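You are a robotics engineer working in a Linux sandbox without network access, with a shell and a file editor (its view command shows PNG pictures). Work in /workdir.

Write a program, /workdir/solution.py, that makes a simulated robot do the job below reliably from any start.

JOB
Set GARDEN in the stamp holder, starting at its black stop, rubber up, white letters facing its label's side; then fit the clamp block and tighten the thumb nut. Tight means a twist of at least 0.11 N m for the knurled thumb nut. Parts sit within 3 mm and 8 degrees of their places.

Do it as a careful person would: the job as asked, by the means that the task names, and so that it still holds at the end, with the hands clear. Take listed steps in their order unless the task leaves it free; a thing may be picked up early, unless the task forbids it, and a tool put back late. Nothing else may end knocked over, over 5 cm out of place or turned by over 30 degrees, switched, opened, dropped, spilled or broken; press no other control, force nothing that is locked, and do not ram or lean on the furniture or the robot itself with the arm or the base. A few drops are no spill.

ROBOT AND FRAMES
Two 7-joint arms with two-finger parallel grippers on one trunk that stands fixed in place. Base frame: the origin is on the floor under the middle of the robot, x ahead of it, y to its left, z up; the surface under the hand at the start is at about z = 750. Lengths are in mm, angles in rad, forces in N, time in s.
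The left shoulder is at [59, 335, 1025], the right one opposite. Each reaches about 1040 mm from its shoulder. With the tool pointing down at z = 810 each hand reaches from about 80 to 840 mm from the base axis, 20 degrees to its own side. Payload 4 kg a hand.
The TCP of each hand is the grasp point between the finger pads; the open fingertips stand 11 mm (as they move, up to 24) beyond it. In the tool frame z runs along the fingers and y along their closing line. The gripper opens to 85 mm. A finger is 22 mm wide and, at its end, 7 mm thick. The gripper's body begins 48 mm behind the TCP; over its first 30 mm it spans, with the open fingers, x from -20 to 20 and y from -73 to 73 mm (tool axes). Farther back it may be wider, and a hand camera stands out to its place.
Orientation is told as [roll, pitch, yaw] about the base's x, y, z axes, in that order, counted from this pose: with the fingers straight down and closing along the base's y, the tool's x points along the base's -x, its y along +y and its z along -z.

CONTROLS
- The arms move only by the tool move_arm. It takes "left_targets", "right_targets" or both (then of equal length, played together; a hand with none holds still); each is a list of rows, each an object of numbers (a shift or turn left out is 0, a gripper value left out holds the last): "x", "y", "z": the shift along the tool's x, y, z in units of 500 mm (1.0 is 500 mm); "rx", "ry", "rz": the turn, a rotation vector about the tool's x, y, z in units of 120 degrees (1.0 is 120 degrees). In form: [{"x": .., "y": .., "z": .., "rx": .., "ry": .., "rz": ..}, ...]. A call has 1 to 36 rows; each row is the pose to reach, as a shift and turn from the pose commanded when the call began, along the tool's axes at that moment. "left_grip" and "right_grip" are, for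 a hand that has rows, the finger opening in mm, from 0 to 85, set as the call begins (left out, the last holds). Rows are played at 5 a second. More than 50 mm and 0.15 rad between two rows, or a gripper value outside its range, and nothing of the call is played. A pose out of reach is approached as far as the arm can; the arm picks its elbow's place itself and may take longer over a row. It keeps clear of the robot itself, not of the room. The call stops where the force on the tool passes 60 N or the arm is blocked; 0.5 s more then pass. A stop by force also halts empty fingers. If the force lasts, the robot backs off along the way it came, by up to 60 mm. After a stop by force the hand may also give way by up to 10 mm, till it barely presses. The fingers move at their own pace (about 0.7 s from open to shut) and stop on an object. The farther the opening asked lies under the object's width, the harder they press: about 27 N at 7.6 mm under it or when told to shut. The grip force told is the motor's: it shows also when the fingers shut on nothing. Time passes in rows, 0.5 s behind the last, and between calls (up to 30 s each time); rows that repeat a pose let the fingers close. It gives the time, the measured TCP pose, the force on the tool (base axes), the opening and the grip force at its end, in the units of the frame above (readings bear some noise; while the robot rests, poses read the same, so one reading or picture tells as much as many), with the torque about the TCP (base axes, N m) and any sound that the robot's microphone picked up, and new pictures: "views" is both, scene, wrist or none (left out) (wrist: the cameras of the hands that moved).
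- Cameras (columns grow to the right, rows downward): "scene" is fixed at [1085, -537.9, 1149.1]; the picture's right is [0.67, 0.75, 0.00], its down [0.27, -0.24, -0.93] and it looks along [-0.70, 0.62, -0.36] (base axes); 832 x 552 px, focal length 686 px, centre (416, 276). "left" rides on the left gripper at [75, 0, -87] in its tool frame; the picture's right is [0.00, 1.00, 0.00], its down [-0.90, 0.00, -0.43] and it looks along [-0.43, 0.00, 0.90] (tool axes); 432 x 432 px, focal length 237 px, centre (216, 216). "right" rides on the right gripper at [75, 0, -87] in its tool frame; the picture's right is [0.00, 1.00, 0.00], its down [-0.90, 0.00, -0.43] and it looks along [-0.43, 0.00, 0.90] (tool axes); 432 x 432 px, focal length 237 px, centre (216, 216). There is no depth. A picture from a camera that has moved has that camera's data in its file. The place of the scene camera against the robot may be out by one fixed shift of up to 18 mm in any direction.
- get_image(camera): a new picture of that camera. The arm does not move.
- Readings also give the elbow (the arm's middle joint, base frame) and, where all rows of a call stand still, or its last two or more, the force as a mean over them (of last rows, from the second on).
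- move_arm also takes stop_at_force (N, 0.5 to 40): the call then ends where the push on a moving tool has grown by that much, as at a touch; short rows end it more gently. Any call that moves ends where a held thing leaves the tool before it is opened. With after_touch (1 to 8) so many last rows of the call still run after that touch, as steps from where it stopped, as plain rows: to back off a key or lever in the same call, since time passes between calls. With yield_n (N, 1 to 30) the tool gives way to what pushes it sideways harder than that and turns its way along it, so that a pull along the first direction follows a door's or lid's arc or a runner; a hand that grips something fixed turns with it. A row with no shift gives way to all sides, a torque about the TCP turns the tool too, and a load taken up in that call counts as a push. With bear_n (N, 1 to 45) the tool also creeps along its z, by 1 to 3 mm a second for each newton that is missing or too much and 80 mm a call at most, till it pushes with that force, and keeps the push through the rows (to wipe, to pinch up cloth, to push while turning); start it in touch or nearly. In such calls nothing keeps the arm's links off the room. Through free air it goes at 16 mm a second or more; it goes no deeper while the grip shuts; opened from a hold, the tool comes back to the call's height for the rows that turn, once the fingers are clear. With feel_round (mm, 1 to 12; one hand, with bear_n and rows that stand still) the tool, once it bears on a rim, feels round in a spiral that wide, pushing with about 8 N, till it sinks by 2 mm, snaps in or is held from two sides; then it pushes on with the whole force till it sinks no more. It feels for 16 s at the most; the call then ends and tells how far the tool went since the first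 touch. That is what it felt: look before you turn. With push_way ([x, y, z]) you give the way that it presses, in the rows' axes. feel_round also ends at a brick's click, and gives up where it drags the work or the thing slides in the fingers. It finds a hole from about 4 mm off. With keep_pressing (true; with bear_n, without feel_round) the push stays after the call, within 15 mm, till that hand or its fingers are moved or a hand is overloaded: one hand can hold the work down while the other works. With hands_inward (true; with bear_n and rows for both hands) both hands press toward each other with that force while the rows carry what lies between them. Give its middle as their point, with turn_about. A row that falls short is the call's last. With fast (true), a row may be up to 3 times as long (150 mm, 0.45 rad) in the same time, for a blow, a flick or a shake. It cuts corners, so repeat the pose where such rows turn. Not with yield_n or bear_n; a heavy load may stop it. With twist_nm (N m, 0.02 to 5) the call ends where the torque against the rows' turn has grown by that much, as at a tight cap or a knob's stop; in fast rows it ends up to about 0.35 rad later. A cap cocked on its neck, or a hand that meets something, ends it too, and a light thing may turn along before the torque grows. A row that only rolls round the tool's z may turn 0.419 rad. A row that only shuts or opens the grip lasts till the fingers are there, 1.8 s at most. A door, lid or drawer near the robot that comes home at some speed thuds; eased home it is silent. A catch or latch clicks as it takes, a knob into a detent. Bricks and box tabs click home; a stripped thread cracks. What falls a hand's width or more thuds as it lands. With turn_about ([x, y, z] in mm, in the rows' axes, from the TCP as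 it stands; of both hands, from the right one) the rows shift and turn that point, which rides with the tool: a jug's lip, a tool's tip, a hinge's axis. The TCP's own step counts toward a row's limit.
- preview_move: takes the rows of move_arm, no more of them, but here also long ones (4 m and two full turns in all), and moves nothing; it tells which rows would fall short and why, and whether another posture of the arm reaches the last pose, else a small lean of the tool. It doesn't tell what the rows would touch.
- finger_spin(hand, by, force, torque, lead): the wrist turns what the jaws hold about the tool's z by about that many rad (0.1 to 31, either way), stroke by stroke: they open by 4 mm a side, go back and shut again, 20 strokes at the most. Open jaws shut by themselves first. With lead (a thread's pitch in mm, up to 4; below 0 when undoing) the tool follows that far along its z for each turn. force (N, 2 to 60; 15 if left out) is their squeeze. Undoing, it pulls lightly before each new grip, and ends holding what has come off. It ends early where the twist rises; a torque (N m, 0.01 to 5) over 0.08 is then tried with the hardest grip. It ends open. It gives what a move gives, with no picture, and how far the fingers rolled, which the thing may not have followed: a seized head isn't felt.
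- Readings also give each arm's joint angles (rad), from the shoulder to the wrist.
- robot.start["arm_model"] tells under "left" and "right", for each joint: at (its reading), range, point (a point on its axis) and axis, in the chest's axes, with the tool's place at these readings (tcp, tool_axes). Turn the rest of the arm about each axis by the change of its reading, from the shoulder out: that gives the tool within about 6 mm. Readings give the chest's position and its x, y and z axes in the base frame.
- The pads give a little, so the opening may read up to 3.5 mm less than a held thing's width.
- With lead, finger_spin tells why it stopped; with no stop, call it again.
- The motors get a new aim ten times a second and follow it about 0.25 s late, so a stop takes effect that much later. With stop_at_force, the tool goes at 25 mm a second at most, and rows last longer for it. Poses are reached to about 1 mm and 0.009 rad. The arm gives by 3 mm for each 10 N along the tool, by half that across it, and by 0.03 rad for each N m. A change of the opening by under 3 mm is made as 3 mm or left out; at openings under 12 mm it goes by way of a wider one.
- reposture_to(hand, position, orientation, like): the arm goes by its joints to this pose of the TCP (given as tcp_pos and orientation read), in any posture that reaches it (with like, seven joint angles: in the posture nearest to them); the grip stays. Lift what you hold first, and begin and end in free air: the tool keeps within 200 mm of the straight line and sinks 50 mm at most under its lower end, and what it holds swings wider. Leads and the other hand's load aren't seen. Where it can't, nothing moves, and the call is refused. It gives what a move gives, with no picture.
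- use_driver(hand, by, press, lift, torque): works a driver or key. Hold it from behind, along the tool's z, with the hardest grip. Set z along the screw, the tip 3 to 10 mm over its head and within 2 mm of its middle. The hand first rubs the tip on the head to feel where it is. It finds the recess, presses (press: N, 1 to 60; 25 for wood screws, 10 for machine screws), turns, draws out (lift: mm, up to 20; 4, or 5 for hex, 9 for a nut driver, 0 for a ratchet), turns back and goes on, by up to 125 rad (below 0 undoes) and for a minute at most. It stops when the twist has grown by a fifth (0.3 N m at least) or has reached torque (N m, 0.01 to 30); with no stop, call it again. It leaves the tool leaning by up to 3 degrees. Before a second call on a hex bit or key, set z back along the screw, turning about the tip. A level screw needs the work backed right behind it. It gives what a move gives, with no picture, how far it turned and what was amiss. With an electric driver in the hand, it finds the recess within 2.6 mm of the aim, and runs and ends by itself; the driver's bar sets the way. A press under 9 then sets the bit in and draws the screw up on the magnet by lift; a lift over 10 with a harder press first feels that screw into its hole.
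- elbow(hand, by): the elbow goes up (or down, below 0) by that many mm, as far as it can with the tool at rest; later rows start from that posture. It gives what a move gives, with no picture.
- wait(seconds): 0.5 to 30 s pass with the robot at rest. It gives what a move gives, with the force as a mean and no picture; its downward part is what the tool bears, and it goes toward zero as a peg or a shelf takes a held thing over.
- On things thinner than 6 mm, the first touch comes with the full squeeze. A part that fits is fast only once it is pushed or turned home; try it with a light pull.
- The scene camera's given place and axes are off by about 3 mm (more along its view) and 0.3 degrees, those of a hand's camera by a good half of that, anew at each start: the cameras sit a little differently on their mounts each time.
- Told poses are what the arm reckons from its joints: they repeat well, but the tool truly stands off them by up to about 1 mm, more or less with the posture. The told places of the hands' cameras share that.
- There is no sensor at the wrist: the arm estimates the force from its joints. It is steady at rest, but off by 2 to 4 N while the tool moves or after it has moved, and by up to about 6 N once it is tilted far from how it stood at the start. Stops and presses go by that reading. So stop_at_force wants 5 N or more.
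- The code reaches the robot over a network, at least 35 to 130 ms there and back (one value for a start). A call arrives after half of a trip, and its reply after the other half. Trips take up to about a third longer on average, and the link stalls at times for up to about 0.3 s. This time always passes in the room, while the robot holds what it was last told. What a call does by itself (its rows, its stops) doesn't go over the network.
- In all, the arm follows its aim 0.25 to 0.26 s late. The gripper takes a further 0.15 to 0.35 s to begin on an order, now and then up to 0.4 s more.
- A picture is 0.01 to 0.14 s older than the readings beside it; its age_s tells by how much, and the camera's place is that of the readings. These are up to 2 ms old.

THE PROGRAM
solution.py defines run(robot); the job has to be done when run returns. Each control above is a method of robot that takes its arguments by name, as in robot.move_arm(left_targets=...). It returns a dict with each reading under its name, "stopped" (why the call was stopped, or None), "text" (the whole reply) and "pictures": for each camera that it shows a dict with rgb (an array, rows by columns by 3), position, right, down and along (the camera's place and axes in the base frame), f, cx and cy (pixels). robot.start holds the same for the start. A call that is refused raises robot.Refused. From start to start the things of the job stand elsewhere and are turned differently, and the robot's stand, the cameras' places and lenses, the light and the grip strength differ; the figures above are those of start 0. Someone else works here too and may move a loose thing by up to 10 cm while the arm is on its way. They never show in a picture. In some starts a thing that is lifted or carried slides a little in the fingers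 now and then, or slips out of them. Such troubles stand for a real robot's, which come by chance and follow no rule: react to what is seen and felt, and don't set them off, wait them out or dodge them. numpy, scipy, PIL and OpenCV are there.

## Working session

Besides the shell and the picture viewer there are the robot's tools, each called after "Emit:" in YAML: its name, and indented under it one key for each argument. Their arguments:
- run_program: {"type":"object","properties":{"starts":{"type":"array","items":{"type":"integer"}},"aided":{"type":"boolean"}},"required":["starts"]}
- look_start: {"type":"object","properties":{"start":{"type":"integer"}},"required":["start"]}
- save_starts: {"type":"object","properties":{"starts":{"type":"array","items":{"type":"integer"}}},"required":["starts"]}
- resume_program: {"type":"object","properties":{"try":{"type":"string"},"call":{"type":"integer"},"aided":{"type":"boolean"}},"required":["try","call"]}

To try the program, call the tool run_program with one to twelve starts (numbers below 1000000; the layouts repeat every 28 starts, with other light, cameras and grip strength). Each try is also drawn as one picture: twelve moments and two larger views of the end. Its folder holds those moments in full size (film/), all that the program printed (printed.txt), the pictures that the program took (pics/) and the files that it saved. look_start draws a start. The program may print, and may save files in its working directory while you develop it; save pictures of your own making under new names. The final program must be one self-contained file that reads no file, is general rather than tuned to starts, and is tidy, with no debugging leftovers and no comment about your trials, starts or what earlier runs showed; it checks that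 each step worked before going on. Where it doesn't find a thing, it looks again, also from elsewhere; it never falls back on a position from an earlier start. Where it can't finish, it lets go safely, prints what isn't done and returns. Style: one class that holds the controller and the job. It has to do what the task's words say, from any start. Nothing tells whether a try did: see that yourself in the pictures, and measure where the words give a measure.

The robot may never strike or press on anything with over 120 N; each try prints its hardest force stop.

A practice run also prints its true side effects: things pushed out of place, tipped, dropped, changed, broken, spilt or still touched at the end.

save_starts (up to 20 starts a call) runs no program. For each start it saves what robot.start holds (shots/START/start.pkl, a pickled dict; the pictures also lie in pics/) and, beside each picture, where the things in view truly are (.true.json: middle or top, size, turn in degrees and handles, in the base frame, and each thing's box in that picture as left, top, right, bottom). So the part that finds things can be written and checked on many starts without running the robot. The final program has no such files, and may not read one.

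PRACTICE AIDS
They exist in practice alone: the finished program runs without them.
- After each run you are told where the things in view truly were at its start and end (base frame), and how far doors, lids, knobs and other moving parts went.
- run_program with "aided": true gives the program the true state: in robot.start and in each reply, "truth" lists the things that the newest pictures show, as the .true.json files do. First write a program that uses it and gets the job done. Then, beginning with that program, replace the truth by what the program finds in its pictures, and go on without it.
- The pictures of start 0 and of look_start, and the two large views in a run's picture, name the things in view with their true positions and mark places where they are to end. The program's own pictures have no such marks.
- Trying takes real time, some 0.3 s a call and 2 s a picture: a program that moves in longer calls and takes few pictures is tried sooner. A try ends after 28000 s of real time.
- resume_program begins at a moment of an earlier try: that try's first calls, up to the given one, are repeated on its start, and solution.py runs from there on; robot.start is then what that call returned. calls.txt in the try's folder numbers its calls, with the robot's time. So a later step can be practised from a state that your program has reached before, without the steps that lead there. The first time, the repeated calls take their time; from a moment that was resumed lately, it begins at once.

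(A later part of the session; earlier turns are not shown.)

View /workdir/v/a.png

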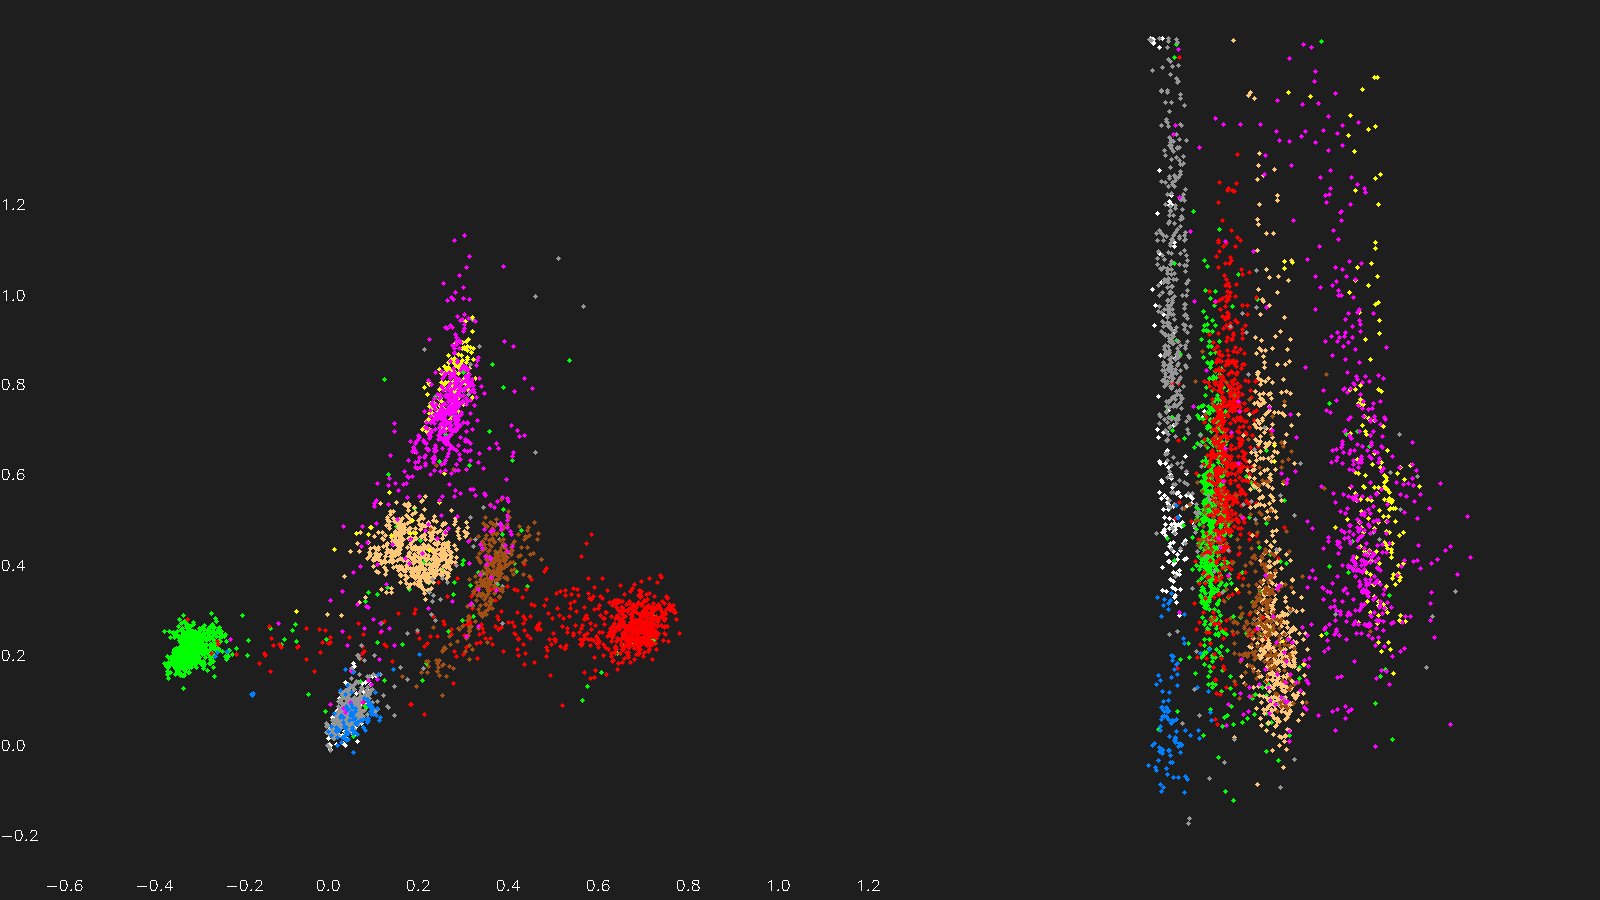

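```bash
cd /workdir && ls -la . src data && cat src/a_geom.py
```

```text
.:
total 112
drwxr-xr-x  9 agent agent  4096 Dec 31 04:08 .
drwxr-xr-x 22 root  root   4096 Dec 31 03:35 ..
-rw-r--r--  1 agent agent  1729 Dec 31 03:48 base.py
-rw-r--r--  1 agent agent  5476 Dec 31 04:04 collect.py
drwxr-xr-x  2 agent agent  4096 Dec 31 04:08 data
-rw-r--r--  1 agent agent  6078 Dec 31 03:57 dims.py
-rw-r--r--  1 agent agent   866 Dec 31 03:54 dv.py
-rw-r--r--  1 agent agent   919 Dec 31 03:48 e1.py
-rw-r--r--  1 agent agent  1842 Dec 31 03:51 e2.py
-rw-r--r--  1 agent agent  1198 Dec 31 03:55 e3.py
-rw-r--r--  1 agent agent  1264 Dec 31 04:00 e4.py
-rw-r--r--  1 agent agent   844 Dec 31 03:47 mont.py
drwxr-xr-x  2 agent agent  4096 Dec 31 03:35 pics
drwxr-xr-x 22 agent agent  4096 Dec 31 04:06 runs
-rw-r--r--  1 agent agent   613 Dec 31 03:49 sheet.py
drwxr-xr-x 42 agent agent  4096 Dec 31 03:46 shots
-rw-r--r--  1 agent agent 12756 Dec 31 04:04 solution.py
drwxr-xr-x  2 agent agent  4096 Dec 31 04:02 src
drwxr-xr-x  3 agent agent  4096 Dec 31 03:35 start0
-rw-r--r--  1 agent agent  1383 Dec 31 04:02 t1.py
-rw-r--r--  1 agent agent  2452 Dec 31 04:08 t2.py
-rw-r--r--  1 agent agent   967 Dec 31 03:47 tab.py
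drwxr-xr-x  2 agent agent  4096 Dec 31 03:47 v

data:
total 146328
drwxr-xr-x 2 agent agent     4096 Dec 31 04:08 .
drwxr-xr-x 9 agent agent     4096 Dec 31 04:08 ..
-rw-r--r-- 1 agent agent 10699523 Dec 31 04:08 1.pkl
-rw-r--r-- 1 agent agent 10697941 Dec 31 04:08 13.pkl
-rw-r--r-- 1 agent agent 10700233 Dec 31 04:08 14.pkl
-rw-r--r-- 1 agent agent 10701482 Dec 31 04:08 15.pkl
-rw-r--r-- 1 agent agent 10699254 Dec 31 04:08 16.pkl
-rw-r--r-- 1 agent agent 10698381 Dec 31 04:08 17.pkl
-rw-r--r-- 1 agent agent 10701303 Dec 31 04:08 19.pkl
-rw-r--r-- 1 agent agent 10698961 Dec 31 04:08 21.pkl
-rw-r--r-- 1 agent agent 10699647 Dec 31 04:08 23.pkl
-rw-r--r-- 1 agent agent 10700535 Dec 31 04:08 26.pkl
-rw-r--r-- 1 agent agent 10699468 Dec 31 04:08 27.pkl
-rw-r--r-- 1 agent agent 10700796 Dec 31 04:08 6.pkl
-rw-r--r-- 1 agent agent 10699955 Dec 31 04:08 7.pkl
-rw-r--r-- 1 agent agent 10698936 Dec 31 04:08 8.pkl

src:
total 16
drwxr-xr-x 2 agent agent 4096 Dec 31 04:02 .
drwxr-xr-x 9 agent agent 4096 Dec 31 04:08 ..
-rw-r--r-- 1 agent agent 7280 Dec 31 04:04 a_geom.py
"""Sets GARDEN in the stamp holder, fits the clamp block and tightens the thumb nut.

Every part is found by fitting a model of its edges and colours to the pictures of the hand
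cameras. Lengths are in mm and angles in rad. A pose is a 4 x 4 matrix in the base frame.
"""
import functools
import itertools
from types import SimpleNamespace

import cv2
import numpy as np
from scipy.spatial.transform import Rotation

WORD = "GARDEN"
HANDS = ("left", "right")
X, Y, Z = np.eye(3)

# The table and the craft board on it.
TABLE_Z = 750.0
BOARD_SIZE = np.array([580.0, 235.0, 9.0])
BOARD_Z = TABLE_Z + BOARD_SIZE[2]

# The holder's frame has its origin in the middle of its bounding box, x from the stop to the
# stud and the label on the -y side. A block's z points to its rubber, its white letter to -y.
SIZES = {"block": (20.0, 20.0, 32.6), "clamp": (64.0, 20.0, 17.0), "nut": (22.0, 22.0, 13.0),
         "holder": (200.0, 44.0, 40.0), "board": tuple(BOARD_SIZE)}
FLOOR_Z, RAIL_Z, STOP_Z, STUD_Z = -8.0, 2.0, 10.0, 20.0
STOP_X, STUD_X = -91.0, 63.4
CHANNEL, RAIL = 21.0, 4.0


# ------------------------------------------------------------------------------------ geometry

def turn(axis, angle):
    """The rotation matrix (or one for each angle) about an axis."""
    return Rotation.from_rotvec(np.multiply.outer(angle, axis)).as_matrix()


def pose_of(place=(0, 0, 0), axes=np.eye(3)):
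    pose = np.eye(4)
    pose[:3, :3], pose[:3, 3] = axes, place
    return pose


def twist(six):
    """The pose of a shift followed by a rotation vector."""
    return pose_of(six[:3], Rotation.from_rotvec(six[3:]).as_matrix())


def untwist(pose):
    return np.r_[pose[:3, 3], Rotation.from_matrix(pose[:3, :3]).as_rotvec()]


def inverse(pose):
    return pose_of(-pose[:3, :3].T @ pose[:3, 3], pose[:3, :3].T)


def apply(pose, points):
    return points @ pose[:3, :3].T + pose[:3, 3]


def shifted(pose, shift):
    """The pose moved along the base's axes."""
    return pose_of(pose[:3, 3] + shift, pose[:3, :3])


def unit(vectors):
    return vectors / np.maximum(np.linalg.norm(vectors, axis=-1, keepdims=True), 1e-9)


def angle_between(a, b):
    return float(np.arccos(np.clip(unit(a) @ unit(b), -1, 1)))


def swing(a, b):
    """The shortest rotation vector that takes direction a to direction b."""
    return unit(np.cross(a, b)) * angle_between(a, b)


def grid(xs, ys):
    return np.stack(np.meshgrid(xs, ys, indexing="ij"), -1).reshape(-1, 2)


def corners(boxes):
    """The eight corners of each box; a box is its lowest and its highest corner."""
    pick = np.array(list(itertools.product((0, 1), repeat=3)))
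    return np.asarray(boxes, float)[:, pick, np.arange(3)]


def box_distance(points, boxes):
    """The signed distance of each point from the nearest of the boxes."""
    over = np.maximum(boxes[:, 0] - points[..., None, :], points[..., None, :] - boxes[:, 1])
    return (np.linalg.norm(np.maximum(over, 0), axis=-1) + np.minimum(over.max(-1), 0)).min(-1)


def crosses(points, eye, boxes):
    """Whether the line from each point to the eye passes through one of the boxes."""
    ray = (eye - points)[:, None] + 1e-9
    near = (boxes[:, 0] + 0.3 - points[:, None]) / ray
    far = (boxes[:, 1] - 0.3 - points[:, None]) / ray
    enter, leave = np.minimum(near, far).max(-1), np.maximum(near, far).min(-1)
    return ((enter < leave) & (leave > 0) & (enter < 1)).any(-1)


# ------------------------------------------------------------------------------ gripper and arm

DOWN = np.diag([-1.0, 1.0, -1.0])
CAMERA_AT = np.array([75.0, 0.0, -87.0])
OPEN = 85.0


def tip_length(opening):
    """How far the fingertips stand beyond the TCP."""
    return float(np.interp(opening, (0, 12, 20, 30, 44, 54, 64, 75, 85),
                           (24.4, 24.6, 24.3, 23.6, 22.1, 20.4, 18.1, 14.9, 11.2)))


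def finger_boxes(opening):
    """The two fingers with their linkages, as boxes in the tool frame."""
    tip, inner = tip_length(opening), opening / 2
    one = np.array([[(-11, inner, tip - 38), (11, inner + 7.5, tip)],
                    [(-8, inner + 4, tip - 46), (8, inner + 13.5, tip - 6)],
                    [(-16, inner, tip - 58), (16, inner + 32, tip - 44)],
                    [(-20, min(inner, 26), -80), (20, min(inner + 52, 73), tip - 54)]])
    return np.concatenate([one, np.sort(one * (1, -1, 1), axis=1)])


def gripper_boxes(opening):
    """Fingers, palm, body, camera and wrist, as boxes in the tool frame."""
    return np.concatenate([finger_boxes(opening), [[(-20, -40, -80), (20, 40, -48)],
                                                   [(-65, -48, -160), (42, 48, -78)],
                                                   [(40, -22, -135), (100, 22, -80)],
                                                   [(-50, -50, -330), (50, 50, -160)]]])


def arm_geometry(model, chest):
    """The shoulder's place and the lengths of the links, from the robot's own arm model."""
    points = np.array(model["point"])
    return SimpleNamespace(
        shoulder=apply(chest, np.r_[points[0, :2], points[1, 2]]),
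        upper=np.linalg.norm(points[3] - points[1]), fore=np.linalg.norm(points[5] - points[3]),
        hand=np.linalg.norm(model["tcp"] - points[5]),
        roll_sign=np.sign(np.dot(model["axis"][6], model["tool_axes"][2])))


def posture(arm, tool):
    """How an arm stands, elbow up, with its tool at a pose: spare reach and the wrist's angles."""
    along = tool[:3, 2]
    span = tool[:3, 3] - arm.hand * along - arm.shoulder
    length = np.linalg.norm(span)
    out = span / length
    up = unit(Z - out[2] * out)
    dip = np.arccos(min(1.0, (arm.fore ** 2 + length ** 2 - arm.upper ** 2) / (2 * arm.fore * length)))
    fore = np.cos(dip) * out - np.sin(dip) * up
    under = -np.sin(dip) * out - np.cos(dip) * up
    return SimpleNamespace(
        spare=arm.upper + arm.fore - length, length=length, bend=angle_between(fore, along),
        swivel=angle_between(under, along - (along @ fore) * fore),
        roll=-np.arctan2(fore @ tool[:3, 1], fore @ tool[:3, 0]))


def strain(arm, tool, spare=16.0):
    """Zero for a pose that suits the arm, more near its limits and infinite beyond them."""
    at = posture(arm, tool)
    if (at.spare < spare or at.length < 300 or not 0.45 < at.bend < 1.85 or at.swivel > 1.9
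            or abs(at.roll) > 2.55):
        return np.inf
    return max(0.0, 1 - at.spare / 50) + max(0.0, abs(at.roll) - 2.0) + max(0.0, 0.8 - at.bend)


def lowest(pose, points):
    return apply(pose, points)[..., 2].min()


def between(start, goal, roll=None, step=35.0):
    """Poses at even steps from start to goal; roll picks the way round about the tool's z."""
    lean = swing(start[:3, 2], goal[:3, 2])
    rest = (Rotation.from_rotvec(lean).as_matrix() @ start[:3, :3]).T @ goal[:3, :3]
    spin = np.arctan2(rest[1, 0], rest[0, 0])
    if roll is not None:
        spin += 2 * np.pi * round((roll - spin) / (2 * np.pi))
    shift = goal[:3, 3] - start[:3, 3]
    count = int(max(np.linalg.norm(shift) / step, np.hypot(np.linalg.norm(lean), spin) / 0.14)) + 1
    return [pose_of(start[:3, 3] + k * shift,
                    Rotation.from_rotvec(k * lean).as_matrix() @ start[:3, :3] @ turn(Z, k * spin))
            for k in np.arange(1, count + 1) / count]
```

```bash
cd /workdir && cat collect.py && cat dv.py && cat sheet.py && cat tab.py
```

```text
import pickle
SAFE_Z = BOARD_Z + 55.0
def camera_pose(p):
    return pose_of(p["position"], Rotation.from_matrix(np.array([p["right"], p["down"], p["along"]]).T).as_matrix())
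def rough_board(pictures):
    xs, ys = np.arange(200, 1050, 5.0), np.arange(-700, 700, 5.0)
    pts = np.c_[grid(xs, ys), np.full(len(xs) * len(ys), BOARD_Z)]
    votes, seen = np.zeros(len(pts)), np.zeros(len(pts))
    for p in pictures.values():
        q = apply(inverse(camera_pose(p)), pts)
        u = (q[:, :2] / q[:, 2:] * p["f"] + [p["cx"], p["cy"]]).astype(int)
        rgb = cv2.blur(p["rgb"], (3, 3)).astype(float)
        ok = (q[:, 2] > 0) & (u >= 0).all(1) & (u < rgb.shape[1::-1]).all(1)
        c = rgb[u[ok, 1], u[ok, 0]]
        lit = c.max(1) > 45
        votes[ok] += lit * np.where((c[:, 1] > 1.15 * c[:, 0]) & (c[:, 1] > c[:, 2]), 1, -1); seen[ok] += lit
    votes = (votes / np.maximum(seen, 1)).reshape(len(xs), len(ys)).astype(np.float32)
    best = []
    offs = np.c_[grid(np.arange(-66, 67) * 5.0, np.arange(-66, 67) * 5.0), np.zeros(133 * 133)]
    for yaw in np.radians(np.arange(0, 180, 3)):
        k = (np.abs(offs @ turn(Z, yaw))[:, :2] < BOARD_SIZE[:2] / 2).all(1).reshape(133, 133).astype(np.float32)
        m = cv2.filter2D(votes, -1, k / k.sum(), borderType=cv2.BORDER_CONSTANT)
        i, j = np.unravel_index(m.argmax(), m.shape); best.append((m[i, j], xs[i], ys[j], yaw))
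    return max(best)
class C:
    def __init__(s, robot):
        s.robot, s.reading = robot, robot.start
        chest = pose_of(robot.start["chest position"], np.array(robot.start["chest axes"]).T)
        s.arms = {h: arm_geometry(robot.start["arm_model"][h], chest) for h in HANDS}
        s.aim = {h: s.tool(h) for h in HANDS}; s.shots = []; s.parked = set(); s.log=[]
        s.truth = {t['name']: t for t in robot.start['truth']}
    def tool(s, h):
        return pose_of(s.reading[h + "_tcp_pos"], Rotation.from_euler("xyz", s.reading[h + "_orientation"]).as_matrix() @ DOWN)
    def play(s, h, poses, grip=None):
        for i in range(0, len(poses), 21):
            rows = [untwist(inverse(s.aim[h]) @ p) / np.repeat([500, np.radians(120)], 3) for p in poses[i:i + 21]]
            a = {h + "_targets": [dict(zip(("x", "y", "z", "rx", "ry", "rz"), map(float, r))) for r in rows]}
            if grip is not None: a[h + "_grip"] = grip
            s.reading = s.robot.move_arm(**a); s.aim[h] = poses[i:i + 21][-1]
            e = untwist(inverse(s.aim[h]) @ s.tool(h)); s.log.append((h,e,s.reading[h+'_joint angles'],posture(s.arms[h],s.aim[h]).__dict__))
            if s.reading["stopped"] or np.linalg.norm(e[:3]) > 3 or np.linalg.norm(e[3:]) > .02:
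                print("SHORT", h, e.round(3), s.reading["stopped"], s.reading[h + "_joint angles"]); s.aim[h] = s.tool(h)
    def travel(s, h, goal, grip=None):
        arm = s.arms[h]
        roll = posture(arm, goal).roll - arm.roll_sign * s.reading[h + "_joint angles"][6]
        s.play(h, between(s.aim[h], goal, roll), grip); s.parked.discard(h)
    def use(s, h):
        o = HANDS[h == "left"]; side = 1 if o == "left" else -1
        if o not in s.parked:
            s.travel(o, pose_of((360, side * 540, 1000), turn(Z, side * 2.4) @ DOWN)); s.parked.add(o)
    def look(s, point, heading, distance, off, tag, grip=85):
        best = []
        for h, dy, lean in itertools.product(HANDS, np.radians(np.arange(-180, 180, 15)), (0, .2, .4, .6)):
            out = unit((point - s.arms[h].shoulder) * (1, 1, 0))
            R = turn(np.cross(out, Z), lean) @ turn(Z, heading + dy) @ DOWN
            p = pose_of(point - R @ (CAMERA_AT + distance * np.array([-np.sin(off), 0, np.cos(off)])), R)
            p = shifted(p, Z * max(0, SAFE_Z - lowest(p, corners(gripper_boxes(grip)))))
            best.append((strain(s.arms[h], p) + abs(dy) + 2 * lean + (h in s.parked) * .4 + max(0, -point[1] * np.sign(s.arms[h].shoulder[1])) / 150, h, p))
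        c, h, p = min(best, key=lambda b: b[0])
        if not np.isfinite(c): print("no view", tag); return
        s.use(h); s.travel(h, p, grip); s.play(h, [p])
        o = s.robot.get_image(camera=h)
        for t in o['truth']: s.truth[t['name']] = t
        s.shots.append(dict(tag=tag, cam=h, pic=o['pictures'][h], tool=s.tool(h), width=s.reading[h + '_width'], truth=dict(s.truth)))
def run(robot):
    c = C(robot)
    sc, x, y, yaw = rough_board(robot.start["pictures"]); t = c.truth['green craft board']
    print('board', round(sc, 2), x - t['centre'][0], y - t['centre'][1], round(np.degrees(yaw) - 180 - t['yaw']))
    B = pose_of((x, y, 770), turn(Z, yaw))
    cells = [(a, b) for b in (80, -80) for a in (-290, -145)] + [(0, -80), (0, 80)] + [(a, b) for b in (80, -80) for a in (145, 290)]
    for a, b in cells:
        d = -B[:3, 1] * np.sign(b)
        c.look(apply(B, np.array([a, b, 0.])), np.arctan2(d[1], d[0]), 200, 0.17, 'survey')
    rng = np.random.default_rng(int(x + y + 2000))
    names = [f'letter {l} block' for l in 'garden'] + ['clamp block', 'knurled thumb nut', 'stamp holder']
    for n in sorted(names, key=lambda n: -c.truth[n]['centre'][1]):
        t = c.truth[n]
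        hd = np.radians(t['yaw']) + np.pi / 2 * rng.integers(4) if 'holder' not in n else np.radians(t['yaw']) + np.pi * rng.integers(2)
        c.look(np.array(t['centre']), hd, 175 if 'holder' in n else 150, 0.3 if 'holder' in n else 0.48, n, 85 if 'holder' in n else 32)
    pickle.dump(c.shots, open('shots.pkl', 'wb')); pickle.dump(c.log, open('log.pkl', 'wb'))
import numpy as np,cv2,pickle
from scipy.spatial.transform import Rotation as Rot
def Rz(a): return Rot.from_euler('z',a).as_matrix()
def proj(pic,P):
    A=np.array([pic['right'],pic['down'],pic['along']]); q=(P-pic['position'])@A.T
    return q[...,:2]/q[...,2:]*pic['f']+[pic['cx']-.5,pic['cy']-.5]
def rect(pic,o,ex,ey,xr,yr,k):
    xs=np.arange(xr[0]*k,xr[1]*k)/k; ys=np.arange(yr[1]*k,yr[0]*k,-1)/k
    P=o+xs[None,:,None]*ex+ys[:,None,None]*ey
    uv=proj(pic,P).astype(np.float32)
    return cv2.remap(pic['rgb'],uv[...,0],uv[...,1],cv2.INTER_CUBIC)
def grid(im,xr,yr,k,st=10):
    im=np.ascontiguousarray(im[:,:,::-1])
    for x in range(int(np.ceil(xr[0]/st)*st),xr[1],st):
        for y in range(int(np.ceil(yr[0]/st)*st),yr[1],st):
            cv2.circle(im,(int((x-xr[0])*k),int((yr[1]-y)*k)),1,(255,255,0) if x and y else (255,0,255),-1)
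    return im
import pickle,sys,cv2,numpy as np
S=pickle.load(open(sys.argv[1],'rb'))
idx=[int(i) for i in sys.argv[2].split(',')] if len(sys.argv)>2 else range(len(S))
k=float(sys.argv[3]) if len(sys.argv)>3 else 1
nc=int(sys.argv[4]) if len(sys.argv)>4 else 3
ims=[]
for i in idx:
    im=np.ascontiguousarray(S[i]['pic']['rgb'][:,:,::-1]); im=cv2.resize(im,(int(432*k),int(432*k)),interpolation=cv2.INTER_CUBIC)
    cv2.putText(im,f"{i} {S[i]['tag']}",(3,18),0,0.6,(0,255,255),2); ims.append(im)
while len(ims)%nc: ims.append(ims[0]*0)
cv2.imwrite('v/a.png',np.vstack([np.hstack(ims[i:i+nc]) for i in range(0,len(ims),nc)]))
import json,pickle,sys
for s in range(int(sys.argv[1]),int(sys.argv[2])):
    T={}
    for c in ['scene','left','right']:
        for t in json.load(open(f'shots/{s}/pics/000_{c}.true.json'))['things']:
            T[t['name']]=t
    d=pickle.load(open(f'shots/{s}/start.pkl','rb'))
    print('==',s,'cam',d['pictures']['scene']['position'].round().astype(int),d['pictures']['scene']['f'],d['pictures']['left']['f'],'L',[int(x) for x in d['left_tcp_pos']],'R',[int(x) for x in d['right_tcp_pos']])
    o=[]
    for n,t in sorted(T.items()):
        nm=n.replace('letter ','').replace(' block','').replace('green craft ','').replace('knurled thumb ','').replace('stamp ','')
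        if 'size' not in t: o.append(nm+str({k:v for k,v in t.items() if k not in('name','box')})); continue
        o.append(f"{nm}({int(t['centre'][0])},{int(t['centre'][1])},{int(t['centre'][2])};{int(t['yaw'])}"+(f" TILT{t['tilt']}" if t['tilt'] else '')+")")
    print('   ',' '.join(o))
```

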